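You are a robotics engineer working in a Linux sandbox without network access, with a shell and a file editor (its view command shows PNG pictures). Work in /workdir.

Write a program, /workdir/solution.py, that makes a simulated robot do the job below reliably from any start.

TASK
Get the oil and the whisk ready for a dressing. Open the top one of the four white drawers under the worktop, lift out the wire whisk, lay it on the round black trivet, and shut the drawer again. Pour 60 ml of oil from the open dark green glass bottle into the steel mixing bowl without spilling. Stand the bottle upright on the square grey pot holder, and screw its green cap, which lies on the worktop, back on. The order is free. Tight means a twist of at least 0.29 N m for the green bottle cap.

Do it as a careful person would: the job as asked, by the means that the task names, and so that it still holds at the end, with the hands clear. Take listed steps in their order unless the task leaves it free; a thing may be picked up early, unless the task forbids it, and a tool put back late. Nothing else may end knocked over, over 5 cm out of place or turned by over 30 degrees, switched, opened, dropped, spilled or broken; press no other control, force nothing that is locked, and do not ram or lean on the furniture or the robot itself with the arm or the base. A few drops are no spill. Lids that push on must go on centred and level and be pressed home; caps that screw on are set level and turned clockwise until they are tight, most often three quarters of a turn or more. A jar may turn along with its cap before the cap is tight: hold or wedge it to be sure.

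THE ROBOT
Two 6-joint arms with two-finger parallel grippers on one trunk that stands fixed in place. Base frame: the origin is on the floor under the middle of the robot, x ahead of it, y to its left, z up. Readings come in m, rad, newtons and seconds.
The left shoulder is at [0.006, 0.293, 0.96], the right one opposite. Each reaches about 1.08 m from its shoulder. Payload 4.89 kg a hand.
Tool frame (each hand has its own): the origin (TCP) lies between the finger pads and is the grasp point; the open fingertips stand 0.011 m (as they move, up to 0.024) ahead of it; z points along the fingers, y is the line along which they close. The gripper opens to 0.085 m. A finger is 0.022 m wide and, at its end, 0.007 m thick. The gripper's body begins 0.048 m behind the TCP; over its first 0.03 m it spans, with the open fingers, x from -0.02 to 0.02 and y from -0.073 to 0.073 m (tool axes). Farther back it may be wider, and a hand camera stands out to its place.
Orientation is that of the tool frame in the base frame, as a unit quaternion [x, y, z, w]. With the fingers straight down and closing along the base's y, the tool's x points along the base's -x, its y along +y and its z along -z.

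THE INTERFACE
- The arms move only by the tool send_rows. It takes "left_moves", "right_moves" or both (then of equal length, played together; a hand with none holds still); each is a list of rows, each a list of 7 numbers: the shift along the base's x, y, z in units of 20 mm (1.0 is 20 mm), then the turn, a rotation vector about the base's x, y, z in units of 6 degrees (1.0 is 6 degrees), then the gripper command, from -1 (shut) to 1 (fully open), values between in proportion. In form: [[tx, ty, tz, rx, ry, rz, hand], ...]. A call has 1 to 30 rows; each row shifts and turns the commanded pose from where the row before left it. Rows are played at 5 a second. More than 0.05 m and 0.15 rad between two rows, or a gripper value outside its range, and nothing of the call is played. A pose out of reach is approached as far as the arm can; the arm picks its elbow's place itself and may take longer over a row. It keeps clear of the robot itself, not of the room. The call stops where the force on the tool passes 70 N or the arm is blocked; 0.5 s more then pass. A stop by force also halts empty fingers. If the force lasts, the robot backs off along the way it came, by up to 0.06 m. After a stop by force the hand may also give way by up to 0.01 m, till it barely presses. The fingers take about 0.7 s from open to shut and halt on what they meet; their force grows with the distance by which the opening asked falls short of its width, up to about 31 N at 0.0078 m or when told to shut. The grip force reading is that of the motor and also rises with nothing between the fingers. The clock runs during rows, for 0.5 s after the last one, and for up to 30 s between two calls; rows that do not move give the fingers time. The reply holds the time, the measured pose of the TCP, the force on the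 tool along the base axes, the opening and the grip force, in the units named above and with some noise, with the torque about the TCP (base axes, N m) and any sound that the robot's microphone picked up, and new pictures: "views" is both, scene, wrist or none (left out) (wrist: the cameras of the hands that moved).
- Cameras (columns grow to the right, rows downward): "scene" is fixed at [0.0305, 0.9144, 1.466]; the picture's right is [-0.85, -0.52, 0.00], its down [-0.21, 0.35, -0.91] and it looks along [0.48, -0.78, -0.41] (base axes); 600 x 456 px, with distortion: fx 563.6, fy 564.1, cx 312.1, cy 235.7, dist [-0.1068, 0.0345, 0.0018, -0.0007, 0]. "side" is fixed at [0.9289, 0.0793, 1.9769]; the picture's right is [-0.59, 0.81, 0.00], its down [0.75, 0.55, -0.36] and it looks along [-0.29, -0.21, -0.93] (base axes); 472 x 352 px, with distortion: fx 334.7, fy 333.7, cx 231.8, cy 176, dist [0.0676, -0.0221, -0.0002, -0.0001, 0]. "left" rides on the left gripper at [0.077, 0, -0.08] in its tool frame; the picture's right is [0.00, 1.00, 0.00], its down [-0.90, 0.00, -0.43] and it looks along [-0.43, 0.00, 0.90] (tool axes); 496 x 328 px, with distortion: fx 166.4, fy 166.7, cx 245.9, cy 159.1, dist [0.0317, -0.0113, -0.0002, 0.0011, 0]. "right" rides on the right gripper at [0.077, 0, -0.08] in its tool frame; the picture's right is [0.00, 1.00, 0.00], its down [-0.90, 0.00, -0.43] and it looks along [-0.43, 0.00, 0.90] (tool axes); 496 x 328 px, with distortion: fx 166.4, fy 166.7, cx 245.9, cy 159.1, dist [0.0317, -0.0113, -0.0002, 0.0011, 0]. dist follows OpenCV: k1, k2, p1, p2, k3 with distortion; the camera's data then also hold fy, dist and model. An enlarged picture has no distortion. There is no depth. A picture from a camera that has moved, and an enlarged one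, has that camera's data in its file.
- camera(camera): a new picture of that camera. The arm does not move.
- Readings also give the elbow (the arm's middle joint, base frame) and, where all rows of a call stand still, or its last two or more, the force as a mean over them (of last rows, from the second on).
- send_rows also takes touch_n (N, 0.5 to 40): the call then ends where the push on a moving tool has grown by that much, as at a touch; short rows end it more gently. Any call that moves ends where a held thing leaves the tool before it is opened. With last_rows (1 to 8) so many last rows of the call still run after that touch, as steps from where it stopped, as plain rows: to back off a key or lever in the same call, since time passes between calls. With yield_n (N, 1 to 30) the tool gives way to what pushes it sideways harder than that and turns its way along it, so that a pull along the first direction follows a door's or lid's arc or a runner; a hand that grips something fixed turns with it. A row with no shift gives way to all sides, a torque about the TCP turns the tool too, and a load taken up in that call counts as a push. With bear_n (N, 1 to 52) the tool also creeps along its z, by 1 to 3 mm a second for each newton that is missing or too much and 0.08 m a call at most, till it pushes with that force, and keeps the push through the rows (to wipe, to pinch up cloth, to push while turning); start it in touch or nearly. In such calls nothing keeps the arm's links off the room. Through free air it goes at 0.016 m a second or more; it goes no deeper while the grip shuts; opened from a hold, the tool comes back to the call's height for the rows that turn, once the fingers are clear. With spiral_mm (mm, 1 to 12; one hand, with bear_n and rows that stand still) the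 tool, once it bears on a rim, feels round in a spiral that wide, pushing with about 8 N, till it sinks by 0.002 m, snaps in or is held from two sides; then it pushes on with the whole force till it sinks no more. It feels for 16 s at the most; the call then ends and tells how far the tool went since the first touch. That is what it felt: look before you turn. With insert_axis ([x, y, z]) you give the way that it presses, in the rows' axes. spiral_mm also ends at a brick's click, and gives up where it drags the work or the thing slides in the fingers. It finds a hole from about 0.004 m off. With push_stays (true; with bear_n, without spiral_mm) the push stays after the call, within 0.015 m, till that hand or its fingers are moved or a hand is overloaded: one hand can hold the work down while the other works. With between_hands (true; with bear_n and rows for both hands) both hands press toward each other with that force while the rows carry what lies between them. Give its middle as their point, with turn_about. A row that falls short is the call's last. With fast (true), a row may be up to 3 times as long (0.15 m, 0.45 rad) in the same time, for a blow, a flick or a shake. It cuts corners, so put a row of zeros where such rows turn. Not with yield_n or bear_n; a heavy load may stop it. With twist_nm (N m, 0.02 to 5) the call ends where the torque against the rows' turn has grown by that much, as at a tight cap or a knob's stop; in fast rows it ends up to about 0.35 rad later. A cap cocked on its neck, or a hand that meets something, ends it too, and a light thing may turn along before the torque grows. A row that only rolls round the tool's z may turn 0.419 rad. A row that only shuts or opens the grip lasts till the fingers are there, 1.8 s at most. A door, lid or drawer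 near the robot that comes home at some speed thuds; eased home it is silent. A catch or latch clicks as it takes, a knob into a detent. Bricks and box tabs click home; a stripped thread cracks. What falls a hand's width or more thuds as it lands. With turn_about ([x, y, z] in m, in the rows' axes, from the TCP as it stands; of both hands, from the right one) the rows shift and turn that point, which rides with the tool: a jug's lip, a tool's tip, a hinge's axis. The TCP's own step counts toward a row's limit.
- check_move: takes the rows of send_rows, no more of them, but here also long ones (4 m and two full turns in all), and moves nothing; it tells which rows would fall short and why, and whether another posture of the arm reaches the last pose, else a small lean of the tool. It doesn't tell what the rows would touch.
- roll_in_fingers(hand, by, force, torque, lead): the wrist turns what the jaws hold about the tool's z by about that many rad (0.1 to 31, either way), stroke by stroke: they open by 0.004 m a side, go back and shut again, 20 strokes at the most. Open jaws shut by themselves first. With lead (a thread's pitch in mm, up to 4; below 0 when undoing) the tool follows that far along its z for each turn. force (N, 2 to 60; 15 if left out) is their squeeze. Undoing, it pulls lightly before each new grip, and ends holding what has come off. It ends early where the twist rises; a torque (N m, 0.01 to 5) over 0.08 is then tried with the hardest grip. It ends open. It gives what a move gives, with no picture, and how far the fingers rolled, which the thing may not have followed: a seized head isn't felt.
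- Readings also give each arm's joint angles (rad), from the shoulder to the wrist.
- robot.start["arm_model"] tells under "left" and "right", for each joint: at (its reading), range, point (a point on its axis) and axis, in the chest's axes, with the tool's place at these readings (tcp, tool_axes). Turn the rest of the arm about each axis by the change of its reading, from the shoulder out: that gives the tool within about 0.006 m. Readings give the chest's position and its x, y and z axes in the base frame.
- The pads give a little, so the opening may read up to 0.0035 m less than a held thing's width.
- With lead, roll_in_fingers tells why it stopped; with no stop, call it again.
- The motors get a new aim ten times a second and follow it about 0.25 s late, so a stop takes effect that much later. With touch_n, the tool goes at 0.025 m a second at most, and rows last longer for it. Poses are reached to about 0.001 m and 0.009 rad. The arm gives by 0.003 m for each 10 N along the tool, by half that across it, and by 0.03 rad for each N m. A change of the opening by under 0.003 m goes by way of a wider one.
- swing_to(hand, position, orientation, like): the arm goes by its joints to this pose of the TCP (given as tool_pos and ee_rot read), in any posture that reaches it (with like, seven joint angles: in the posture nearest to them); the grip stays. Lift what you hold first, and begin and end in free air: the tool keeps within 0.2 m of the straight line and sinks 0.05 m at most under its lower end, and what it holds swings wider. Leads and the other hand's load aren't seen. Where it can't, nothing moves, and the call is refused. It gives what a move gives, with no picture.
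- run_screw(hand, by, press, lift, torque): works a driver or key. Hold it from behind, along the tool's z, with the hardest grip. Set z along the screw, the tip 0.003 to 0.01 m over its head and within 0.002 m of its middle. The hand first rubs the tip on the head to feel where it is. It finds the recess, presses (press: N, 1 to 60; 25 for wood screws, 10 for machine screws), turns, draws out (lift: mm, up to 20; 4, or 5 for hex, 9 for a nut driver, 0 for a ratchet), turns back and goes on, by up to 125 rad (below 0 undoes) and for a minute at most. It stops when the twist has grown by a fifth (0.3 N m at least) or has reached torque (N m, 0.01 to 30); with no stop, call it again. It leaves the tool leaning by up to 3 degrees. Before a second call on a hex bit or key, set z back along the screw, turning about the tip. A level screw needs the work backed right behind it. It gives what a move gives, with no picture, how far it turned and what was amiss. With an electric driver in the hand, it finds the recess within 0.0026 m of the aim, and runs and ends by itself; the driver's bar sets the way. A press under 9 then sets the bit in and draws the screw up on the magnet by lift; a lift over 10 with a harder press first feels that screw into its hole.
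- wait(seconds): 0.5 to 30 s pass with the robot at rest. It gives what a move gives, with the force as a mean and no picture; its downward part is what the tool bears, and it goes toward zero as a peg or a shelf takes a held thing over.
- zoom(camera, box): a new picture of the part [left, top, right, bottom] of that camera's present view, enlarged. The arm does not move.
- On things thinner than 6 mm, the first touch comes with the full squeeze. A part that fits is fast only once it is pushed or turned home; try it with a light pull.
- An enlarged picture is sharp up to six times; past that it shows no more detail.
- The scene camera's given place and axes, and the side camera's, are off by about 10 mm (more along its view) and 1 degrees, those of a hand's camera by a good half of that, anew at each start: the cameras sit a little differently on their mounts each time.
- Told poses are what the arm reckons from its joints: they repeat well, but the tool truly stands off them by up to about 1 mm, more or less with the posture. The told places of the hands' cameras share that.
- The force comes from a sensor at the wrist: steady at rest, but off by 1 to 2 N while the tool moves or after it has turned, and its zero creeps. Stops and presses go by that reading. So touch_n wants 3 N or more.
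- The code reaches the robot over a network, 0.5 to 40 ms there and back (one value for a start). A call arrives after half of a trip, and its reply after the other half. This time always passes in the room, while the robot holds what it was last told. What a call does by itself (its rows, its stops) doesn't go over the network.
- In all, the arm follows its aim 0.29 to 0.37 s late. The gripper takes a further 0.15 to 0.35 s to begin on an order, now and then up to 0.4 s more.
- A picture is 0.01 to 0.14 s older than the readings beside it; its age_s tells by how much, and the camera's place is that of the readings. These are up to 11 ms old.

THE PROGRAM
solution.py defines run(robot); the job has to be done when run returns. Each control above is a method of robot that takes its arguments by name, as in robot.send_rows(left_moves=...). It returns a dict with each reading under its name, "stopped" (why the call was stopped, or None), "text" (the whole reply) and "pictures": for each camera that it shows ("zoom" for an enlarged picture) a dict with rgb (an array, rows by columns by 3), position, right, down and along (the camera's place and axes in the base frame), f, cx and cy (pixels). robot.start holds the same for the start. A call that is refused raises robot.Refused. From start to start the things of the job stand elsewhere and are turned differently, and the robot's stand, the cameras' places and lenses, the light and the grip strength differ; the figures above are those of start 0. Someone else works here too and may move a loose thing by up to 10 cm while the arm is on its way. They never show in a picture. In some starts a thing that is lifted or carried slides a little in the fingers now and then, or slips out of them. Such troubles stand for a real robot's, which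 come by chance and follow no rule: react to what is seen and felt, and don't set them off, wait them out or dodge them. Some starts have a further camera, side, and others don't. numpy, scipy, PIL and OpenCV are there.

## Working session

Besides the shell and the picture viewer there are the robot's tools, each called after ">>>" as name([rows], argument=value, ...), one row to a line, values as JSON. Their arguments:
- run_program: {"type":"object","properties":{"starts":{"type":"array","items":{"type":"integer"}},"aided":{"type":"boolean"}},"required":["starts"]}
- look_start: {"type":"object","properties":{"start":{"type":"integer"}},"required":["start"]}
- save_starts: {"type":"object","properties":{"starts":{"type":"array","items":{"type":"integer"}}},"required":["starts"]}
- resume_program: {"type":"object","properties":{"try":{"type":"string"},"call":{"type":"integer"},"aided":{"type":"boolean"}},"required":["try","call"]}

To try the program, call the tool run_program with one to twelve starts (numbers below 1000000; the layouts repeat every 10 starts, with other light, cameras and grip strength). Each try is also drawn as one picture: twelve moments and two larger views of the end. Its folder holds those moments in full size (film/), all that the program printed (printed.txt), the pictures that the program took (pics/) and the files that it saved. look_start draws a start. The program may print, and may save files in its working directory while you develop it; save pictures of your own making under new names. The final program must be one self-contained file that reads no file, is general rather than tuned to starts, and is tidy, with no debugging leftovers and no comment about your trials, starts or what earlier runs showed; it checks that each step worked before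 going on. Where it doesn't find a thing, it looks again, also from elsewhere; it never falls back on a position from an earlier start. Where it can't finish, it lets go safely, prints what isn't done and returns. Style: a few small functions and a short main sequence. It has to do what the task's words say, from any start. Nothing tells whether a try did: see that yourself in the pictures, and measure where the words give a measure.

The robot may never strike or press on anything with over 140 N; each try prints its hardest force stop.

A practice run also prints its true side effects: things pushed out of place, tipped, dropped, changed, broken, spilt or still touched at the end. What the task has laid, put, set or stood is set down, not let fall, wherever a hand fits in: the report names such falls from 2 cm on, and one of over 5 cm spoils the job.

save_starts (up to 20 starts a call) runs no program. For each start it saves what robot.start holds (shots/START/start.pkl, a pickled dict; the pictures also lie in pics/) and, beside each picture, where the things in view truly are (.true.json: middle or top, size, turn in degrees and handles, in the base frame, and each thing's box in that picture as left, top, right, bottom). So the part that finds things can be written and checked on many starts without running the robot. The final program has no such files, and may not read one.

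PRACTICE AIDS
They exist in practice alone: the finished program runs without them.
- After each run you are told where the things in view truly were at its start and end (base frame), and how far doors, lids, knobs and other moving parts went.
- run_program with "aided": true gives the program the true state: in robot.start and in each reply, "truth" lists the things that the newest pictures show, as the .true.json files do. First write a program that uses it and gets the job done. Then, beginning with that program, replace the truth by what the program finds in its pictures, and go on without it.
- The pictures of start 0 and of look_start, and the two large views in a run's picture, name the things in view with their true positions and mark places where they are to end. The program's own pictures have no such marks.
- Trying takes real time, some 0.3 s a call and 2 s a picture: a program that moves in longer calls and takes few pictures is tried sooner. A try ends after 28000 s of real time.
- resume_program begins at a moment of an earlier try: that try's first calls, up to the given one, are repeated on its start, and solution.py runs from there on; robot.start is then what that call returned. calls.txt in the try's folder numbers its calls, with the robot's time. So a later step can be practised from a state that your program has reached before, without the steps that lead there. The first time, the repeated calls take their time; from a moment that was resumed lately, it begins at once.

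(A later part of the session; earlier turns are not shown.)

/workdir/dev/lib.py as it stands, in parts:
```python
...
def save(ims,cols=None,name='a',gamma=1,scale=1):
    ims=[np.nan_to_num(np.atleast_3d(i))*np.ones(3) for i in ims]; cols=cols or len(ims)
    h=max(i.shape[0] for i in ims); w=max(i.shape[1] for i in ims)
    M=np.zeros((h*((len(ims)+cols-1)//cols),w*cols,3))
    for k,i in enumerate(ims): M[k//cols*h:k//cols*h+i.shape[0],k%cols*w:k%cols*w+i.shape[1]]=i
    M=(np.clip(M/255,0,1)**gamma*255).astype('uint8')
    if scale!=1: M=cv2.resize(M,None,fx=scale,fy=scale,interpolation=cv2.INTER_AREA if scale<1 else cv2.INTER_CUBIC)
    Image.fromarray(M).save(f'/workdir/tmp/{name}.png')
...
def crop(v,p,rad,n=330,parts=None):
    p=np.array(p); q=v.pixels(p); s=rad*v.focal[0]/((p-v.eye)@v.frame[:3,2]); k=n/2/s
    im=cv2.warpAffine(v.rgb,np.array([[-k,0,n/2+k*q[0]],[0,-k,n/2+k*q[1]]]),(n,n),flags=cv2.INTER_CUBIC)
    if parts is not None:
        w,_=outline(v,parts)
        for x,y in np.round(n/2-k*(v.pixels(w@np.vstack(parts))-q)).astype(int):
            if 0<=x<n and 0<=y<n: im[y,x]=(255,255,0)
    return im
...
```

>>> run_program(starts=[170,171,172,173,174,175,176,177,178,179])

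```text
start 170: the program ran to its end; ended at 330 s after 262 calls; force stops 0; side effects: none; picture: runs/032_start170/film.png
truly, at the start (base frame, m): top worktop drawer middle [0.828, -0.329, 0.746], slid to 0.0 (shut 0.0, open 0.475); trivet middle [0.66, -0.381, 0.879], turned -46.0 degrees; olive oil bottle middle [0.932, 0.04, 1.016], turned 148.0 degrees; steel mixing bowl middle [1.065, -0.307, 0.922], turned -49.0 degrees; pot holder middle [0.814, -0.15, 0.876], turned -142.0 degrees
truly, at the end (base frame, m): top worktop drawer middle [0.828, -0.329, 0.746], slid to 0.0 (shut 0.0, open 0.475); whisk middle [0.645, -0.381, 0.913], turned 179.0 degrees; trivet middle [0.66, -0.381, 0.879], turned -46.0 degrees; olive oil bottle middle [0.806, -0.139, 1.026], turned 90.0 degrees; steel mixing bowl middle [1.065, -0.307, 0.922], turned -49.0 degrees; pot holder middle [0.814, -0.152, 0.876], turned -142.0 degrees
truly, parts that move: top worktop drawer slides from 0 (shut) to 475 (open) mm: 0 at the start, 0 to 417.5 on the way, 0 at the end; second worktop drawer slides from 0 (shut) to 475 (open) mm: 0 at the start, 0 to 0 on the way, 0 at the end; third worktop drawer slides from 0 (shut) to 475 (open) mm: 0 at the start, 0 to 0 on the way, 0 at the end; oven temperature dial turns from 0 (shut) to 280 (open) degrees: 0 at the start, 0 to 0 on the way, 0 at the end; oven timer dial turns from 0 (shut) to 300 (open) degrees: 0 at the start, 0 to 0 on the way, 0 at the end
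Done. The bowl shows about 58 ml of oil.

start 171: the program ran to its end; ended at 368 s after 280 calls; force stops 0; side effects: none; picture: runs/032_start171/film.png
truly, at the start (base frame, m): top worktop drawer middle [0.965, 0.192, 0.746], slid to 0.0 (shut 0.0, open 0.475); trivet middle [0.96, 0.024, 0.879], turned 140.0 degrees; olive oil bottle middle [0.679, 0.435, 1.016], turned 96.0 degrees; steel mixing bowl middle [0.901, 0.386, 0.922], turned 136.0 degrees; pot holder middle [0.777, 0.151, 0.876], turned -44.0 degrees; green bottle cap middle [0.665, 0.255, 0.881], turned -45.0 degrees
truly, at the end (base frame, m): top worktop drawer middle [0.965, 0.192, 0.746], slid to 0.0 (shut 0.0, open 0.475); whisk middle [1.044, 0.018, 0.913], turned 10.0 degrees; trivet middle [1.036, 0.016, 0.879], turned 142.0 degrees; olive oil bottle middle [0.767, 0.143, 1.026], turned 99.0 degrees; steel mixing bowl middle [0.901, 0.386, 0.922], turned 136.0 degrees; pot holder middle [0.778, 0.152, 0.876], turned -44.0 degrees; green bottle cap middle [0.765, 0.143, 1.165], turned 70.0 degrees
truly, parts that move: top worktop drawer slides from 0 (shut) to 475 (open) mm: 0 at the start, 0 to 457.9 on the way, 0 at the end; second worktop drawer slides from 0 (shut) to 475 (open) mm: 0 at the start, 0 to 0 on the way, 0 at the end; oven temperature dial turns from 0 (shut) to 280 (open) degrees: 0 at the start, 0 to 0 on the way, 0 at the end; third worktop drawer slides from 0 (shut) to 475 (open) mm: 0 at the start, 0 to 0 on the way, 0 at the end; oven timer dial turns from 0 (shut) to 300 (open) degrees: 0 at the start, 0 to 0 on the way, 0 at the end
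Done. The bowl shows about 59 ml of oil.

start 172: the program ran to its end; ended at 401 s after 322 calls; force stops 0; side effects: none; picture: runs/032_start172/film.png
truly, at the start (base frame, m): top worktop drawer middle [0.918, -0.247, 0.746], slid to 0.0 (shut 0.0, open 0.475); trivet middle [0.799, -0.339, 0.879], turned 3.0 degrees; olive oil bottle middle [0.881, 0.206, 1.016], turned 70.0 degrees; steel mixing bowl middle [1.02, -0.05, 0.922], turned -90.0 degrees; pot holder middle [0.8, -0.13, 0.876], turned -90.0 degrees
truly, at the end (base frame, m): top worktop drawer middle [0.918, -0.247, 0.746], slid to -0.0 (shut 0.0, open 0.475); whisk middle [0.813, -0.349, 0.913], turned -41.0 degrees; trivet middle [0.799, -0.339, 0.879], turned 3.0 degrees; olive oil bottle middle [0.791, -0.129, 1.026], turned 88.0 degrees; steel mixing bowl middle [1.02, -0.05, 0.922], turned -90.0 degrees; pot holder middle [0.801, -0.131, 0.876], turned -90.0 degrees
truly, parts that move: top worktop drawer slides from 0 (shut) to 475 (open) mm: 0 at the start, 0 to 464.1 on the way, -0 at the end; second worktop drawer slides from 0 (shut) to 475 (open) mm: 0 at the start, 0 to 0 on the way, 0 at the end; oven temperature dial turns from 0 (shut) to 280 (open) degrees: 0 at the start, 0 to 0 on the way, 0 at the end; third worktop drawer slides from 0 (shut) to 475 (open) mm: 0 at the start, 0 to 0 on the way, 0 at the end; oven timer dial turns from 0 (shut) to 300 (open) degrees: 0 at the start, 0 to 0 on the way, 0 at the end
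Done. The bowl shows about 63 ml of oil.

start 173: the program ran to its end; ended at 338 s after 268 calls; force stops 0; side effects: none; picture: runs/032_start173/film.png
truly, at the start (base frame, m): top worktop drawer middle [0.93, 0.156, 0.746], slid to 0.0 (shut 0.0, open 0.475); trivet middle [0.927, -0.042, 0.879], turned 50.0 degrees; olive oil bottle middle [0.478, 0.332, 1.016], turned -53.0 degrees; steel mixing bowl middle [0.969, 0.4, 0.922], turned -46.0 degrees; pot holder middle [0.734, 0.12, 0.876], turned 45.0 degrees; green bottle cap middle [0.629, 0.219, 0.881], turned -45.0 degrees
truly, at the end (base frame, m): top worktop drawer middle [0.93, 0.156, 0.746], slid to 0.0 (shut 0.0, open 0.475); whisk middle [0.945, -0.044, 0.913], turned -11.0 degrees; trivet middle [0.927, -0.042, 0.879], turned 50.0 degrees; olive oil bottle middle [0.742, 0.106, 1.026], turned -30.0 degrees; steel mixing bowl middle [0.969, 0.4, 0.922], turned -46.0 degrees; pot holder middle [0.735, 0.121, 0.876], turned 45.0 degrees; green bottle cap middle [0.742, 0.103, 1.165], turned 73.0 degrees
truly, parts that move: top worktop drawer slides from 0 (shut) to 475 (open) mm: 0 at the start, 0 to 457.8 on the way, 0 at the end; second worktop drawer slides from 0 (shut) to 475 (open) mm: 0 at the start, 0 to 0 on the way, 0 at the end; oven temperature dial turns from 0 (shut) to 280 (open) degrees: 0 at the start, 0 to 0 on the way, 0 at the end; third worktop drawer slides from 0 (shut) to 475 (open) mm: 0 at the start, 0 to 0 on the way, 0 at the end; oven timer dial turns from 0 (shut) to 300 (open) degrees: 0 at the start, 0 to 0 on the way, 0 at the end; kitchen scale tare button slides from 0 (shut) to 2 (open) mm: -0 at the start, -0 to -0 on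 the way, -0 at the end
Done. The bowl shows about 60 ml of oil.

start 174: the program ran to its end; ended at 381 s after 295 calls; force stops 0; side effects: none; picture: runs/032_start174/film.png
truly, at the start (base frame, m): top worktop drawer middle [0.895, 0.262, 0.746], slid to 0.0 (shut 0.0, open 0.475); trivet middle [0.874, 0.078, 0.879], turned -46.0 degrees; olive oil bottle middle [0.503, 0.556, 1.016], turned 28.0 degrees; steel mixing bowl middle [0.87, 0.52, 0.922], turned 45.0 degrees; pot holder middle [0.728, 0.261, 0.876], turned -45.0 degrees
truly, at the end (base frame, m): top worktop drawer middle [0.895, 0.262, 0.746], slid to 0.0 (shut 0.0, open 0.475); whisk middle [0.886, 0.072, 0.913], turned -21.0 degrees; trivet middle [0.874, 0.078, 0.879], turned -46.0 degrees; olive oil bottle middle [0.721, 0.251, 1.026], turned -5.0 degrees; steel mixing bowl middle [0.87, 0.52, 0.922], turned 45.0 degrees; pot holder middle [0.731, 0.262, 0.876], turned -45.0 degrees; green bottle cap middle [0.718, 0.252, 1.165], turned 47.0 degrees
truly, parts that move: top worktop drawer slides from 0 (shut) to 475 (open) mm: 0 at the start, 0 to 458.5 on the way, 0 at the end; second worktop drawer slides from 0 (shut) to 475 (open) mm: 0 at the start, 0 to 0 on the way, 0 at the end; oven temperature dial turns from 0 (shut) to 280 (open) degrees: 0 at the start, 0 to 0 on the way, 0 at the end; third worktop drawer slides from 0 (shut) to 475 (open) mm: 0 at the start, 0 to 0 on the way, 0 at the end; oven timer dial turns from 0 (shut) to 300 (open) degrees: 0 at the start, 0 to 0 on the way, 0 at the end; kitchen scale tare button slides from 0 (shut) to 2 (open) mm: -0 at the start, -0 to -0 on the way, -0 at the end
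Done. The bowl shows about 63 ml of oil.

start 175: the program ran to its end; ended at 791 s after 708 calls; force stops 0; side effects: olive oil/cap on the floor; picture: runs/032_start175/film.png
truly, at the start (base frame, m): top worktop drawer middle [0.895, 0.192, 0.746], slid to 0.0 (shut 0.0, open 0.475); trivet middle [0.928, -0.02, 0.879], turned -50.0 degrees; olive oil bottle middle [0.488, 0.374, 1.016], turned 16.0 degrees; steel mixing bowl middle [0.876, 0.413, 0.922], turned -25.0 degrees; pot holder middle [0.741, 0.129, 0.876], turned 159.0 degrees
truly, at the end (base frame, m): top worktop drawer middle [0.895, 0.192, 0.746], slid to 0.0 (shut 0.0, open 0.475); whisk middle [0.941, -0.013, 0.913], turned 19.0 degrees; trivet middle [0.928, -0.02, 0.879], turned -50.0 degrees; olive oil bottle middle [0.745, 0.136, 1.026], turned 10.0 degrees; steel mixing bowl middle [0.876, 0.413, 0.922], turned -25.0 degrees; pot holder middle [0.741, 0.129, 0.876], turned 159.0 degrees
truly, parts that move: top worktop drawer slides from 0 (shut) to 475 (open) mm: 0 at the start, 0 to 456.4 on the way, 0 at the end; second worktop drawer slides from 0 (shut) to 475 (open) mm: 0 at the start, 0 to 0 on the way, 0 at the end; oven temperature dial turns from 0 (shut) to 280 (open) degrees: 0 at the start, 0 to 0 on the way, 0 at the end; third worktop drawer slides from 0 (shut) to 475 (open) mm: 0 at the start, 0 to 0 on the way, 0 at the end; oven timer dial turns from 0 (shut) to 300 (open) degrees: 0 at the start, 0 to 0 on the way, 0 at the end; kitchen scale tare button slides from 0 (shut) to 2 (open) mm: -0 at the start, -0 to -0 on the way, -0 at the end; dial turns from 0 (shut) to 355 (open) degrees: 0 at the start, 0 to 0 on the way, 0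 at the end
cap_bottle: the cap slipped out of the left hand
cap_bottle: the cap isn't to be seen
cap_bottle: the cap isn't to be seen
cap_bottle: the cap isn't to be seen
cap_bottle: the cap isn't to be seen
Not done: cap screwed tight. The bowl shows about 58 ml of oil.

start 176: the program ran to its end; ended at 395 s after 288 calls; force stops 0; side effects: none; picture: runs/032_start176/film.png
truly, at the start (base frame, m): top worktop drawer middle [0.93, 0.157, 0.746], slid to 0.0 (shut 0.0, open 0.475); trivet middle [0.972, -0.064, 0.879], turned -49.0 degrees; olive oil bottle middle [0.491, 0.42, 1.016], turned 1.0 degrees; steel mixing bowl middle [0.974, 0.442, 0.922], turned -126.0 degrees; pot holder middle [0.789, 0.093, 0.876], turned 125.0 degrees
truly, at the end (base frame, m): top worktop drawer middle [0.93, 0.157, 0.746], slid to 0.0 (shut 0.0, open 0.475); whisk middle [0.983, -0.045, 0.903], turned 27.0 degrees; trivet middle [0.972, -0.064, 0.879], turned -49.0 degrees; olive oil bottle middle [0.801, 0.095, 1.026], turned -2.0 degrees; steel mixing bowl middle [0.974, 0.442, 0.922], turned -126.0 degrees; pot holder middle [0.788, 0.093, 0.876], turned 125.0 degrees
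truly, parts that move: top worktop drawer slides from 0 (shut) to 475 (open) mm: 0 at the start, 0 to 458.9 on the way, 0 at the end; second worktop drawer slides from 0 (shut) to 475 (open) mm: 0 at the start, 0 to 0 on the way, 0 at the end; oven temperature dial turns from 0 (shut) to 280 (open) degrees: 0 at the start, 0 to 0 on the way, 0 at the end; third worktop drawer slides from 0 (shut) to 475 (open) mm: 0 at the start, 0 to 0 on the way, 0 at the end; oven timer dial turns from 0 (shut) to 300 (open) degrees: 0 at the start, 0 to 0 on the way, 0 at the end; kitchen scale tare button slides from 0 (shut) to 2 (open) mm: -0 at the start, -0 to -0 on the way, -0 at the end
move_whisk: the whisk slipped out of the right hand
Done. The bowl shows about 59 ml of oil.

start 177: the program ran to its end; ended at 536 s after 398 calls; force stops 0; side effects: none; picture: runs/032_start177/film.png
truly, at the start (base frame, m): top worktop drawer middle [0.965, 0.263, 0.746], slid to 0.0 (shut 0.0, open 0.475); trivet middle [0.989, 0.03, 0.879], turned -130.0 degrees; olive oil bottle middle [0.725, 0.399, 1.016], turned 171.0 degrees; steel mixing bowl middle [0.898, 0.474, 0.922], turned -45.0 degrees; pot holder middle [0.842, 0.195, 0.876], turned -23.0 degrees; green bottle cap middle [0.665, 0.326, 0.881], turned -45.0 degrees
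truly, at the end (base frame, m): top worktop drawer middle [0.965, 0.263, 0.746], slid to 0.0 (shut 0.0, open 0.475); whisk middle [0.969, 0.027, 0.913], turned -170.0 degrees; trivet middle [0.989, 0.03, 0.879], turned -130.0 degrees; olive oil bottle middle [0.836, 0.178, 1.026], turned 107.0 degrees; steel mixing bowl middle [0.898, 0.474, 0.922], turned -45.0 degrees; pot holder middle [0.843, 0.195, 0.876], turned -23.0 degrees
truly, parts that move: top worktop drawer slides from 0 (shut) to 475 (open) mm: 0 at the start, 0 to 457.6 on the way, 0 at the end; second worktop drawer slides from 0 (shut) to 475 (open) mm: 0 at the start, 0 to 0 on the way, 0 at the end; oven temperature dial turns from 0 (shut) to 280 (open) degrees: 0 at the start, 0 to 0 on the way, 0 at the end; third worktop drawer slides from 0 (shut) to 475 (open) mm: 0 at the start, 0 to 0 on the way, 0 at the end; oven timer dial turns from 0 (shut) to 300 (open) degrees: 0 at the start, 0 to 0 on the way, 0 at the end; kitchen scale tare button slides from 0 (shut) to 2 (open) mm: -0 at the start, -0 to -0 on the way, -0 at the end
cap_bottle: the cap slipped out of the left hand
cap_bottle: the cap slipped out of the right hand
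put_back: the left arm fell short: stopped in row 1 (right hand): the held thing left the tool; the commanded pose is now the measured one
cap_bottle: the cap slipped out of the left hand
Done. The bowl shows about 61 ml of oil.

start 178: the program ran to its end; ended at 405 s after 319 calls; force stops 0; side effects: none; picture: runs/032_start178/film.png
truly, at the start (base frame, m): top worktop drawer middle [0.757, -0.258, 0.746], slid to 0.0 (shut 0.0, open 0.475); trivet middle [0.579, -0.231, 0.879], turned 162.0 degrees; olive oil bottle middle [0.957, 0.04, 1.016], turned 70.0 degrees; steel mixing bowl middle [0.969, -0.24, 0.922], turned 122.0 degrees; pot holder middle [0.756, -0.092, 0.876], turned -135.0 degrees
truly, at the end (base frame, m): top worktop drawer middle [0.757, -0.258, 0.746], slid to 0.0 (shut 0.0, open 0.475); whisk middle [0.576, -0.242, 0.913], turned -100.0 degrees; trivet middle [0.579, -0.231, 0.879], turned 162.0 degrees; olive oil bottle middle [0.746, -0.081, 1.026], turned -2.0 degrees; steel mixing bowl middle [0.969, -0.24, 0.922], turned 122.0 degrees; pot holder middle [0.757, -0.093, 0.876], turned -135.0 degrees; green bottle cap middle [0.746, -0.078, 1.165], turned 51.0 degrees
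truly, parts that move: top worktop drawer slides from 0 (shut) to 475 (open) mm: 0 at the start, 0 to 341.4 on the way, 0 at the end; second worktop drawer slides from 0 (shut) to 475 (open) mm: 0 at the start, 0 to 0 on the way, 0 at the end; oven temperature dial turns from 0 (shut) to 280 (open) degrees: 0 at the start, 0 to 0 on the way, 0 at the end; third worktop drawer slides from 0 (shut) to 475 (open) mm: 0 at the start, 0 to 0 on the way, 0 at the end; oven timer dial turns from 0 (shut) to 300 (open) degrees: 0 at the start, 0 to 0 on the way, 0 at the end; kitchen scale tare button slides from 0 (shut) to 2 (open) mm: -0 at the start, -0 to -0 on the way, -0 at the end
Done. The bowl shows about 58 ml of oil.

start 179: the program ran to its end; ended at 337 s after 264 calls; force stops 0; side effects: none; picture: runs/032_start179/film.png
truly, at the start (base frame, m): top worktop drawer middle [0.824, 0.404, 0.746], slid to 0.0 (shut 0.0, open 0.475); trivet middle [0.853, 0.168, 0.879], turned 60.0 degrees; olive oil bottle middle [0.479, 0.695, 1.016], turned -111.0 degrees; steel mixing bowl middle [0.868, 0.701, 0.922], turned -141.0 degrees; pot holder middle [0.641, 0.409, 0.876], turned -43.0 degrees
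truly, at the end (base frame, m): top worktop drawer middle [0.824, 0.404, 0.746], slid to -0.0 (shut 0.0, open 0.475); whisk middle [0.845, 0.177, 0.913], turned 119.0 degrees; trivet middle [0.853, 0.168, 0.879], turned 60.0 degrees; olive oil bottle middle [0.629, 0.397, 1.026], turned 159.0 degrees; steel mixing bowl middle [0.868, 0.701, 0.922], turned -141.0 degrees; pot holder middle [0.642, 0.409, 0.876], turned -43.0 degrees; green bottle cap middle [0.626, 0.397, 1.165], turned 55.0 degrees
truly, parts that move: top worktop drawer slides from 0 (shut) to 475 (open) mm: 0 at the start, 0 to 430.3 on the way, -0 at the end; second worktop drawer slides from 0 (shut) to 475 (open) mm: 0 at the start, 0 to 0 on the way, 0 at the end; oven temperature dial turns from 0 (shut) to 280 (open) degrees: 0 at the start, 0 to 0 on the way, 0 at the end; third worktop drawer slides from 0 (shut) to 475 (open) mm: 0 at the start, 0 to 0 on the way, 0 at the end; oven timer dial turns from 0 (shut) to 300 (open) degrees: 0 at the start, 0 to 0 on the way, 0 at the end; kitchen scale tare button slides from 0 (shut) to 2 (open) mm: -0 at the start, -0 to -0 on the way, -0 at the end; dial turns from 0 (shut) to 355 (open) degrees: 0 at the start, 0 to 0 on the way, 0 at the end
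Done. The bowl shows about 60 ml of oil.
```

View /workdir/runs/032_start175/film.png

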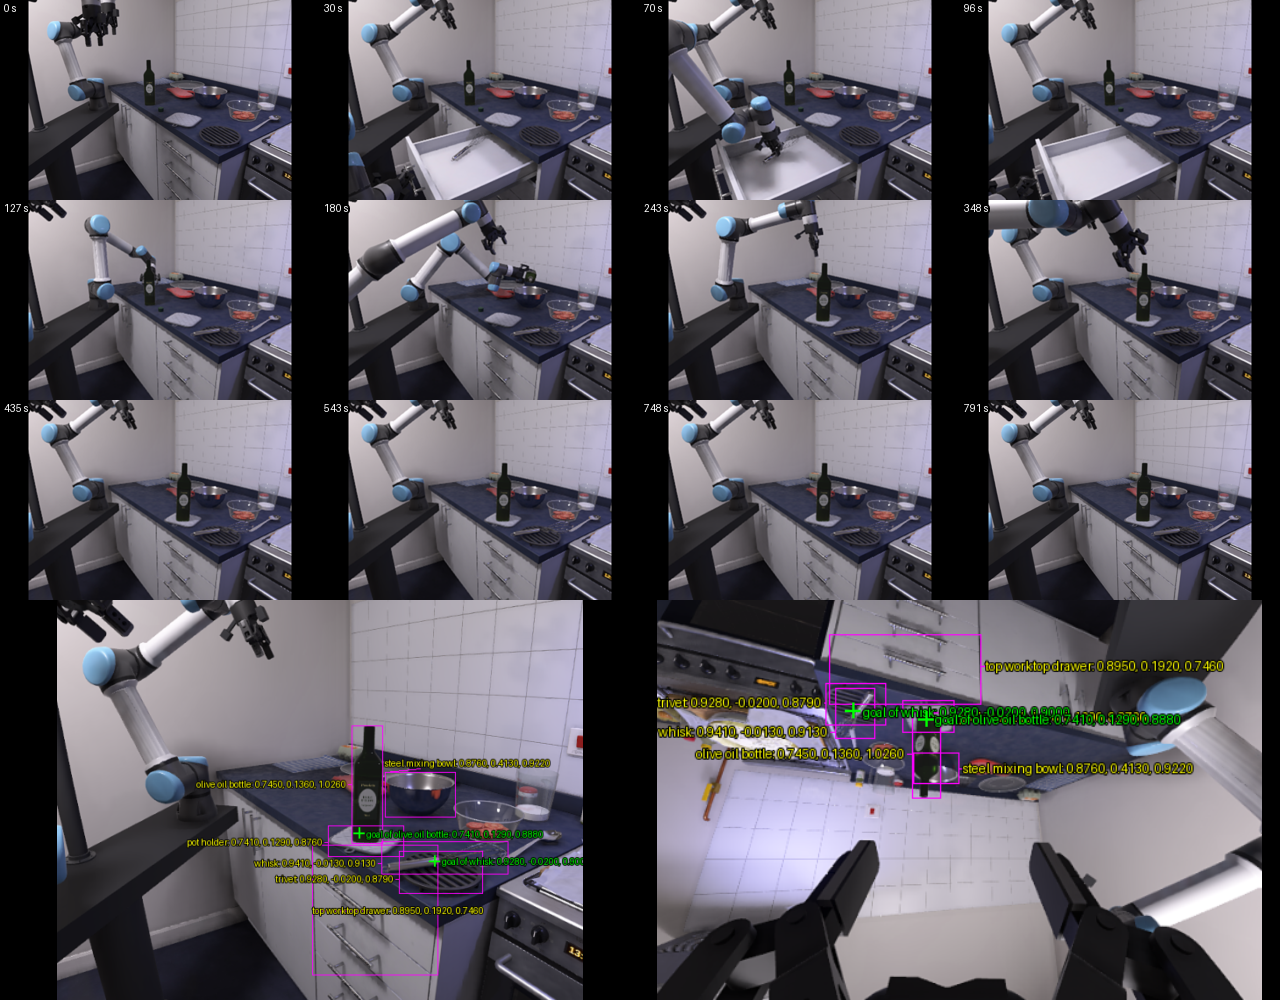

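View /workdir/runs/032_start176/film.png

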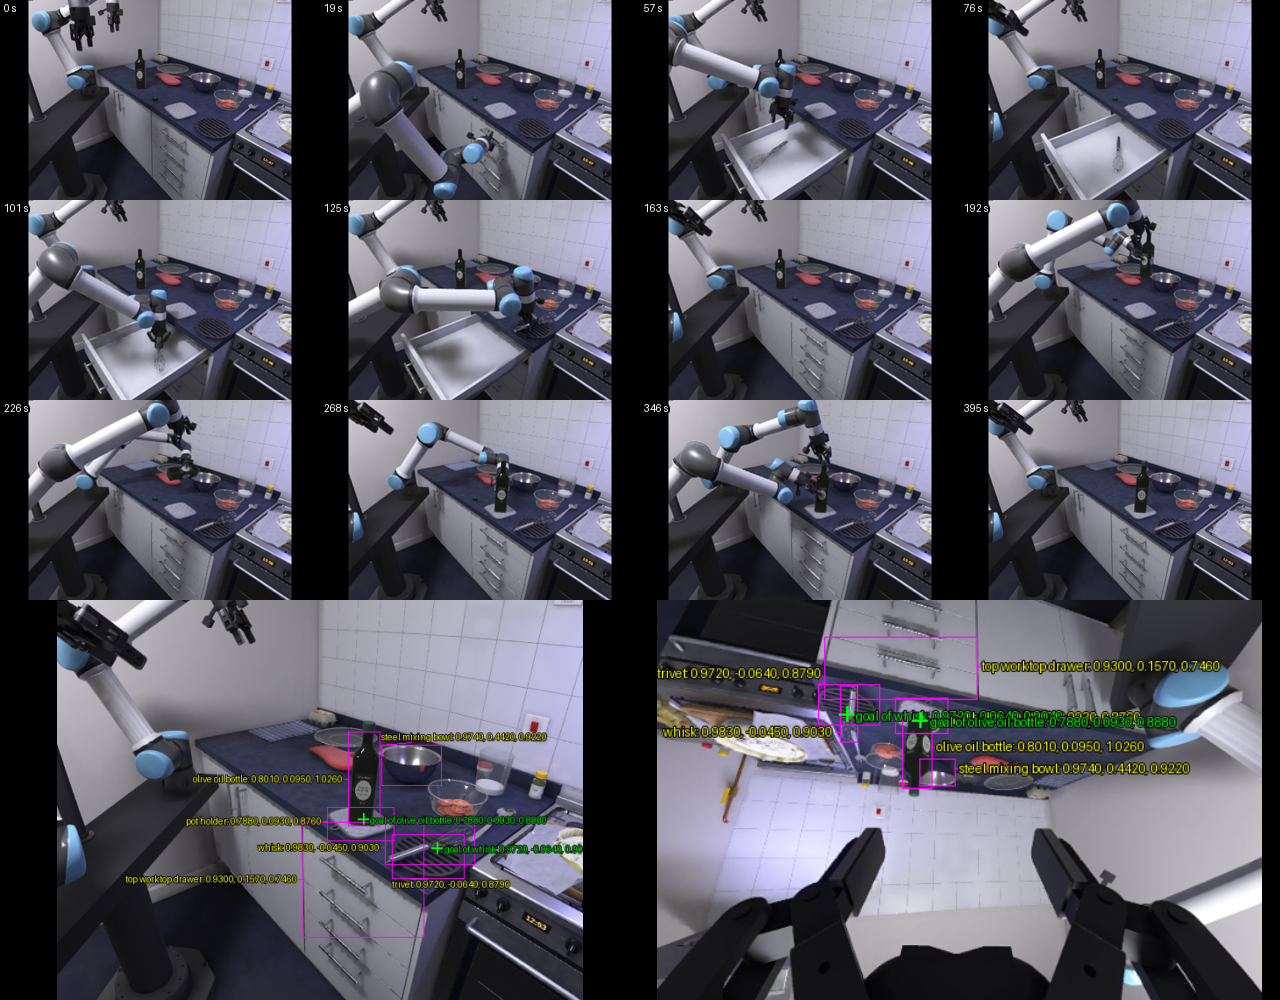

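```bash
cd /workdir/runs; ls 032_start175 032_start175/film; awk '{printf "%s:%s:%s ", $1,$2,substr($4,1,4)}' 032_start175/calls.txt | cut -c2500-5200; echo; echo; awk '$1>195{printf "%s:%s:%s ", $1,$2,substr($4,1,4)}' 032_start177/calls.txt
```

```text
032_start175:
calls.txt
film
film.png
pics
printed.txt
solution.py

032_start175/film:
00_0s.png
01_30s.png
02_70s.png
03_96s.png
04_127s.png
05_180s.png
06_243s.png
07_348s.png
08_435s.png
09_543s.png
10_748s.png
11_791s.png
zoom 181:186.2:send 182:186.2:zoom 183:187.0:send 184:187.0:zoom 185:187.8:send 186:187.8:zoom 187:188.9:send 188:192.4:wait 189:192.4:zoom 190:192.5:zoom 191:192.5:zoom 192:198.3:send 193:202.3:send 194:202.3:zoom 195:202.5:zoom 196:214.7:send 197:215.6:send 198:215.6:zoom 199:215.8:zoom 200:217.2:send 201:221.4:send 202:223.6:send 203:225.2:send 204:228.4:send 205:228.4:zoom 206:228.4:zoom 207:228.8:zoom 208:228.8:zoom 209:229.0:zoom 210:229.0:zoom 211:232.8:send 212:232.8:zoom 213:232.8:zoom 214:236.2:send 215:237.6:send 216:239.2:send 217:242.8:send 218:245.0:send 219:246.6:send 220:248.4:send 221:249.4:send 222:250.4:send 223:250.4:zoom 224:250.4:zoom 225:250.8:zoom 226:250.9:zoom 227:251.0:zoom 228:251.0:zoom 229:252.9:send 230:252.9:zoom 231:252.9:zoom 232:253.1:zoom 233:253.1:zoom 234:255.0:send 235:258.5:send 236:258.5:zoom 237:258.6:zoom 238:258.7:zoom 239:258.8:zoom 240:262.4:send 241:264.0:send 242:264.0:zoom 243:264.1:zoom 244:264.2:zoom 245:264.2:zoom 246:266.1:send 247:270.5:send 248:270.5:zoom 249:270.5:zoom 250:270.7:zoom 251:270.7:zoom 252:275.2:send 253:277.4:send 254:277.4:zoom 255:277.5:came 256:277.5:zoom 257:280.0:send 258:283.0:send 259:283.0:zoom 260:283.0:zoom 261:283.2:zoom 262:283.2:zoom 263:286.5:send 264:288.4:send 265:288.4:zoom 266:288.5:zoom 267:288.7:zoom 268:288.7:zoom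 269:290.9:send 270:294.5:send 271:294.5:zoom 272:294.5:zoom 273:294.7:zoom 274:294.7:zoom 275:298.6:send 276:300.2:send 277:300.2:zoom 278:300.3:zoom 279:300.4:zoom 280:300.4:zoom 281:302.3:send 282:305.0:send 283:305.0:zoom 284:305.0:zoom 285:305.2:came 286:305.2:zoom 287:308.2:send 288:312.5:send 289:312.5:zoom 290:312.6:zoom 291:312.7:zoom 292:312.7:came 293:316.4:send 294:316.4:zoom 295:316.4:zoom 296:318.4:send 297:318.4:zoom 298:318.4:zoom 299:320.3:send 300:323.7:send 301:323.7:zoom 302:323.7:zoom 303:328.2:send 304:329.9:send 305:329.9:zoom 306:329.9:zoom 307:331.8:send 308:336.0:send 309:336.0:zoom 310:336.0:zoom 311:340.5:send 312:342.8:send 313:342.8:came 314:342.8:zoom 315:345.2:send 316:348.4:send 317:348.4:zoom 318:348.4:zoom 319:351.7:send 320:353.5:send 321:353.5:zoom 322:353.6:zoom 323:355.6:send 324:359.3:send 325:359.3:zoom 326:359.3:zoom 327:363.1:send 328:364.9:send 329:364.9:zoom 330:365.0:zoom 331:366.8:send 332:369.5:send 333:369.6:came 334:369.6:zoom 335:372.5:send 336:376.1:send 337:376.1:zoom 338:376.1:came 339:379.8:send 340:380.8:send 341:381.8:send 342:382.8:send 343:383.8:send 344:383.8:zoom 345:383.8:zoom 346:384.3:zoom 347:384.4:zoom 348:384.5:zoom 349:384.5:zoom 350:386.5:send 351:386.5:zoom 352:386.5:zoom 353:386.7:zoom 354:386.7:zoom 355:388.6:send 356:392.0:send 357:392.0:zoom 358:392.1:zoom 359:392.2:zoom 360:392.2:z


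196:191.1:zoom 197:196.8:send 198:200.7:send 199:200.7:zoom 200:200.9:zoom 201:208.2:send 202:208.2:zoom 203:208.5:zoom 204:210.2:send 205:213.9:send 206:215.2:send 207:216.8:send 208:220.0:send 209:220.0:zoom 210:220.1:zoom 211:220.6:zoom 212:220.6:zoom 213:220.8:zoom 214:220.8:zoom 215:224.8:send 216:224.8:came 217:224.8:zoom 218:228.2:send 219:230.2:send 220:231.9:send 221:234.5:send 222:237.1:send 223:238.9:send 224:240.0:send 225:241.0:send 226:242.0:send 227:242.1:zoom 228:242.1:zoom 229:242.5:zoom 230:242.6:zoom 231:242.7:zoom 232:242.8:zoom 233:243.0:zoom 234:243.1:zoom 235:243.2:zoom 236:243.3:zoom 237:252.5:send 238:252.5:came 239:252.5:zoom 240:252.7:came 241:252.7:zoom 242:253.0:came 243:253.0:zoom 244:256.6:send 245:258.0:send 246:259.6:send 247:266.6:send 248:268.0:send 249:272.2:send 250:273.4:send 251:274.7:send 252:278.3:send 253:279.7:send 254:279.7:zoom 255:279.8:zoom 256:279.9:zoom 257:279.9:zoom 258:280.5:zoom 259:280.6:zoom 260:289.8:send 261:289.8:zoom 262:289.8:came 263:290.2:zoom 264:290.3:came 265:290.6:zoom 266:290.6:came 267:294.2:send 268:295.6:send 269:297.2:send 270:303.9:send 271:304.6:send 272:309.4:send 273:311.3:send 274:312.3:send 275:313.3:send 276:313.4:zoom 277:313.4:zoom 278:313.9:zoom 279:313.9:zoom 280:314.1:zoom 281:314.2:zoom 282:323.6:send 283:323.7:zoom 284:323.7:zoom 285:327.1:send 286:329.1:send 287:330.7:send 288:335.7:send 289:338.5:send 290:340.1:send 291:341.2:send 292:342.2:send 293:343.2:send 294:343.3:zoom 295:343.3:zoom 296:343.8:zoom 297:343.8:zoom 298:344.0:zoom 299:344.0:zoom 300:355.3:send 301:355.3:zoom 302:355.3:came 303:355.5:zoom 304:355.5:came 305:355.8:came 306:359.1:send 307:361.2:send 308:362.8:send 309:369.5:send 310:371.5:send 311:375.8:send 312:377.0:send 313:378.2:send 314:383.5:send 315:384.9:send 316:385.0:zoom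 317:385.0:zoom 318:385.2:zoom 319:385.2:zoom 320:385.6:zoom 321:385.7:zoom 322:393.9:send 323:394.0:zoom 324:394.0:zoom 325:397.6:send 326:399.4:send 327:401.0:send 328:407.7:send 329:408.5:send 330:412.6:send 331:414.0:send 332:415.2:send 333:418.5:send 334:419.9:send 335:419.9:zoom 336:419.9:zoom 337:420.1:zoom 338:420.1:zoom 339:424.5:send 340:424.5:came 341:424.5:zoom 342:428.1:send 343:430.1:send 344:431.7:send 345:437.4:send 346:441.4:send 347:441.4:came 348:442.9:send 349:442.9:came 350:447.3:send 351:449.3:send 352:450.3:wait 353:450.3:zoom 354:450.3:zoom 355:454.3:send 356:455.3:send 357:457.5:send 358:458.7:send 359:459.7:send 360:463.9:send 361:465.1:send 362:466.2:send 363:468.2:send 364:470.4:send 365:473.5:send 366:475.7:send 367:478.0:send 368:480.1:send 369:483.1:send 370:485.1:send 371:487.3:send 372:489.5:send 373:491.8:send 374:494.0:send 375:495.2:send 376:498.2:send 377:499.7:send 378:501.9:send 379:504.1:send 380:506.3:send 381:509.0:send 382:510.2:send 383:513.2:send 384:515.2:send 385:516.5:send 386:517.7:send 387:518.7:send 388:520.1:send 389:521.5:send 390:522.8:send 391:524.0:send 392:525.2:send 393:526.8:send 394:530.0:send 395:531.2:send 396:535.8:send 397:535.8:zoom 398:535.8:zoom 
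```

```bash
cd /workdir/runs; python3 -c "
from PIL import Image
import numpy as np
a=Image.open('032_start175/film/06_243s.png').convert('RGB');print(a.size)
b=Image.open('032_start175/film/05_180s.png').convert('RGB')
w,h=a.size
o=Image.new('RGB',(1400,800))
for k,i in enumerate((b,a)):
    c=np.array(i.crop((int(.25*w),int(.1*h),int(.7*w),int(.78*h))).resize((700,800),Image.LANCZOS))
    o.paste(Image.fromarray(np.uint8(255*(c/255)**.6)),(700*k,0))
o.save('/workdir/tmp/a.png')"; grep -n "def hoisted" -A16 ../dev/motion.py; grep -n "def upright_path" -A22 ../dev/motion.py
```

```text
(640, 400)
116:def hoisted(path, F, rng, spread):
117-    """The same turns of the tool, but rising first and then crossing over, by a detour that shuns the front edge."""
118-    inwards, along, up = spread ** 0.5 * rng.normal(size=3) * [0.08, 0.08, 0.03]
119-    bulge = F[:3, :3] @ [max(-0.035, 0.06 - 0.08 * spread + inwards), along, up]
120-    first, last, shares = path[0][:3, 3], path[-1][:3, 3], np.linspace(0, 1, len(path))
121-    places = (first + (last - first) * [s ** 3, s ** 3, s * (2 - s)] + np.sin(np.pi * s) * bulge for s in shares)
122-    return np.array([pose(place, T[:3, :3]) for place, T in zip(places, path)])
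100:def upright_path(hand, start, goal, rng, spread):
101-    """Tool poses round the shoulder to the goal, by a random detour, turning about the vertical only."""
102-    base = mirrored(hand, pose(SHOULDER))[:3, 3]
103-    ends = start[:3, 3] - base, goal[:3, 3] - base
104-    a, b = (np.array([np.hypot(x, y), np.arctan2(y, x), z]) for x, y, z in ends)
105-    spin = Rotation.from_matrix(turn(UP, a[1] - b[1]) @ goal[:3, :3] @ start[:3, :3].T).as_rotvec()
106-    if abs(spin[2]) > 0.25 and rng.random() < spread:
107-        spin -= 2 * np.pi * unit(spin)
108-    bulge = spread ** 0.5 * np.array([0.2 * rng.normal(), 0.2 * rng.normal(), 0.3 * rng.random()])
109-    path = []
110-    for s in np.linspace(0, 1, 40):
111-        r, angle, z = a + s * (b - a) + np.sin(np.pi * s) * bulge
112-        path.append(pose(base + r * heading(angle) + z * UP, turn(UP, angle - a[1]) @ turn(spin, s) @ start[:3, :3]))
113-    return np.array(path)
114-
115-
116-def hoisted(path, F, rng, spread):
117-    """The same turns of the tool, but rising first and then crossing over, by a detour that shuns the front edge."""
118-    inwards, along, up = spread ** 0.5 * rng.normal(size=3) * [0.08, 0.08, 0.03]
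119-    bulge = F[:3, :3] @ [max(-0.035, 0.06 - 0.08 * spread + inwards), along, up]
120-    first, last, shares = path[0][:3, 3], path[-1][:3, 3], np.linspace(0, 1, len(path))
121-    places = (first + (last - first) * [s ** 3, s ** 3, s * (2 - s)] + np.sin(np.pi * s) * bulge for s in shares)
122-    return np.array([pose(place, T[:3, :3]) for place, T in zip(places, path)])
```

View /workdir/tmp/a.png

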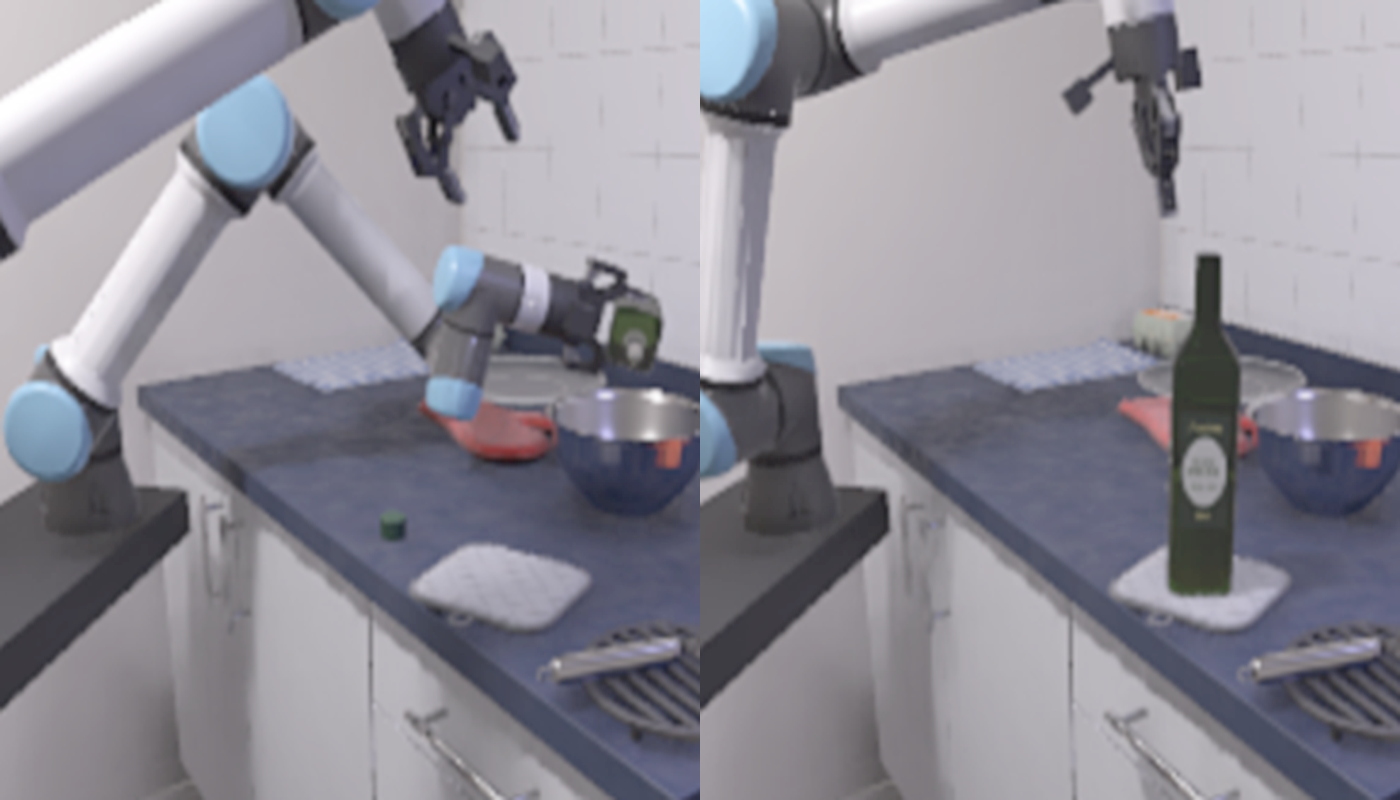

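```bash
cd /workdir/dev; cat cell.py; cat e9.py | head -40
```

```text
# ---- The room --------------------------------------------------------------------------------------------------------


class Cell:
    """The two arms and what is known of the room."""

    def __init__(self, robot):
        self.robot, self.state = robot, dict(robot.start)
        self.arms = [Arm(self, "left"), Arm(self, "right")]
        self.front, self.places, self.first_places, self.drawn, self.poured = None, {}, {}, 0.0, 0.0
        trunk = block(np.eye(4), [-0.15, -0.57, 0.72], [0.172, 0.57, 0.812])
        self.obstacles = {"robot": [trunk, column([-0.1, 0, 0], 0.04, 2), column([-0.1, 0, 1.45], 0.13, 1)],
                          "unseen": [block(np.eye(4), [0.35, -2, 0], [2, 2, 1.18])]}

    def call(self, control, **arguments):
        reply = getattr(self.robot, control)(**arguments)
        self.state.update(reply)
        return reply

    @property
    def free(self):
        return [arm for arm in self.arms if not arm.held]

    def holder(self, name):
        return next((arm for arm in self.arms if arm.held == name), None)

    def furnish(self, F):
        """The furniture, and room for whatever stands on the back of the worktop."""
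        self.front = F
        box = partial(block, F)
        self.obstacles.update(
            worktop=[box([0.012, -0.27, 0.83], [0.8, 1.2, WORKTOP - 0.012]),
                     box([0.012, -0.27, 0.83], [0.03, 1.2, WORKTOP])],
            cupboards=[box([0.03, -0.27, 0], [0.8, 1.2, 0.69]), box([0.03, 0.25, 0], [0.8, 1.2, 0.86])],
            cooker=[box([0.1, -0.9, 0], [0.8, -0.28, 0.9]), box([0.25, -0.9, 0], [0.8, -0.3, 1])],
            walls=[box([0.8, -2, 0], [1, 2, 3]), box([-2, 1.17, 0], [1, 1.4, 3])],
            clutter=[box([0.3, -0.27, WORKTOP], [0.8, 1.2, 0.9]), box([0.3, -0.2, WORKTOP], [0.8, 0.04, 0.945]),
                     box([0.56, -0.27, WORKTOP], [0.8, 0.08, 1.06])])

    def draw(self, out):
        """Note how far out the drawer is."""
        self.drawn = out
        box = partial(block, self.front)
        sides = [box([0.03 - out, u - 0.01, 0.69], [0.1, u + 0.01, 0.815]) for u in (-0.22, 0.22)]
        self.obstacles["drawer"] = [box([0.03 - out, -0.25, 0.69], [0.06 - out, 0.25, 0.83]), *sides]
        self.obstacles["handle"] = [box([-0.007 - out, -0.1, 0.75], [0.03 - out, 0.1, 0.77])]

    def put(self, thing, place):
        self.places[thing], self.obstacles[thing.name] = place, thing.columns(place)
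        self.first_places.setdefault(thing, place)

    def around(self, place, reach, step):
        return grid(place[:3, 3], (self.front[:3, 0], -reach, reach), (self.front[:3, 1], -reach, reach), step)

    def views(self, thing, near):
        """Pictures of the surroundings of a thing's place, by the free hands that see it from where they are."""
        region = self.around(near, 0.11, 0.11)[..., None, :] + thing.corners
        return [arm.look(region) for arm in self.free if arm.sees(placed(near, thing.corners))]

    def spot(self, thing, near):
        """How well a thing shows near a place, and its pose."""
        views = self.views(thing, near)
        if not views:
            return 0.0, near
        quality, place = thing.find(views, self.front, self.around(near, 0.11, 0.005))
        on_holder = HOLDER in self.places and norm((place - self.places[HOLDER])[:2, 3]) < 0.075
        raised = on_holder and thing in (BOTTLE, CAP, LYING_CAP)
        level = standing(*place[:2, 3], z=WORKTOP + raised * HOLDER_HEIGHT)
        if np.isclose(place[2, 3], level[2, 3]):
            return quality, place
        return thing.find(views, self.front, self.around(level, 0.04, 0.005))

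    def glance(self, thing):
        """A thing's pose, near where it was or else anywhere it may have got to; or None."""
        last = self.places.get(thing)
        found = [(0.2, None) if last is None else max((0.12, None), self.spot(thing, last), key=score_of)]
        if (last is None or found[0][0] < 0.25) and self.free:
            guesses = thing.guesses([arm.look(worktop_grid(self.front)) for arm in self.free], self.front)
            if thing.name in self.obstacles:
                guesses = [guess for guess in guesses if norm((guess - last)[:2, 3]) < 0.25]
            others = [self.spot(thing, guess) for guess in guesses]
            found += [other for other in others if other[0] > 0.2]
        return max(found, key=score_of)[1]

    def seek(self, thing, scouts, trust=0.0):
        """Look for a thing from where the hands are, else send the scouts to other places; tell whether it showed.

        If it hasn't moved, only the trusted share of a change in its turn is taken over.
        """
        last, place = self.places.get(thing), self.glance(thing)
        anywhere = [self.front @ standing(0.2, u) for u in (0.2, 0.55, -0.05)]
        targets = [last] if thing.name in self.obstacles else anywhere
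        for elevations, target, arm in product(((50, 40), (65, 75)), targets, scouts):
            if place is None and (goals := arm.viewpoints(placed(target, thing.corners), (0.5, 0.6, 0.7), elevations)):
                with suppress(NoWay):
                    arm.go(*goals)
                place = self.glance(thing)
                arm.park()
        if place is not None:
            if thing.name in self.obstacles and norm((place - last)[:2, 3]) < 0.015:
                change = (yaw_of(inv(last) @ place) + thing.symmetry / 2) % thing.symmetry - thing.symmetry / 2
                place = pose(place[:3, 3], turn(UP, yaw_of(last) + trust * change))
            self.put(thing, place)
        return place is not None

    def locate(self, thing):
        if not self.seek(thing, self.free):
            raise Trouble(f"the {thing.name} isn't to be seen")
        return self.places[thing]

    def confirm(self, thing, scouts=(), within=0.015):
        """Look again just before acting, as a plan holds only if the thing has stayed; tell whether it showed."""
        last, seen = self.places[thing], self.seek(thing, scouts, 0.5)
        if norm((self.places[thing] - last)[:2, 3]) > within:
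            raise Trouble(f"the {thing.name} isn't where it was")
        return seen


def ranked(options):
    """The options whose score, the first of their items, is above zero, the best first."""
    return sorted((option for option in options if option[0] > 0), key=score_of, reverse=True)


def weighed(options, worth, count):
    """So many of the best options that are worth something for the step after, scored with that worth too."""
    rescored = ((score * max(0, worth(*rest)), *rest) for score, *rest in ranked(options))
    return list(islice(filter(score_of, rescored), count))


def best(options, what):
    """The rest of the option with the highest score, if that is above zero."""
    score, *rest = max(options, key=score_of, default=[0])
    log("plan", what, round(score, 4), [getattr(r, "hand", r) for r in rest if np.ndim(r) == 0])
    if score <= 0:
        raise Trouble(f"no arm can {what}")
    return rest


def merit(ease, enough, cost=0.0):
    """A plan's score: none without room to spare, and less for a cost."""
    return (min(ease, enough) - 0.003) * np.exp(-cost)


def run(robot):
    cell = Cell(robot)
    survey(cell)
    stand_bottle(cell)
    rng = np.random.default_rng()
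    try:
      for k in range(4):
        _, arm, pitch, grip = ranked(cap_picks(cell, cell.places[BOTTLE]))[0]
        take_cap(cell, arm, grip)
        h = rng.uniform(0.12, 0.22)
        for _ in range(300):
            G = moved(arm.origin[0], h * UP + 0.03 * cell.front[:3, 0]); G = turned(G, G[:3, 3], heading(rng.uniform(0, 7)), rng.uniform(0.1, 0.4))
            if arm.ease([G]) > 0.02: break
        arm.go(G)
        arm.opening, arm.held, arm.load, arm.origin, arm.way_out = 0.06, None, NO_LOAD, [], []
        arm.play([arm.row()] * 7)
        arm.park()
        log("DROP")
        right_cap(cell)
        print(k, "ok")
    except Trouble as t:
        print(k, t); log("TROUBLE", t)
```

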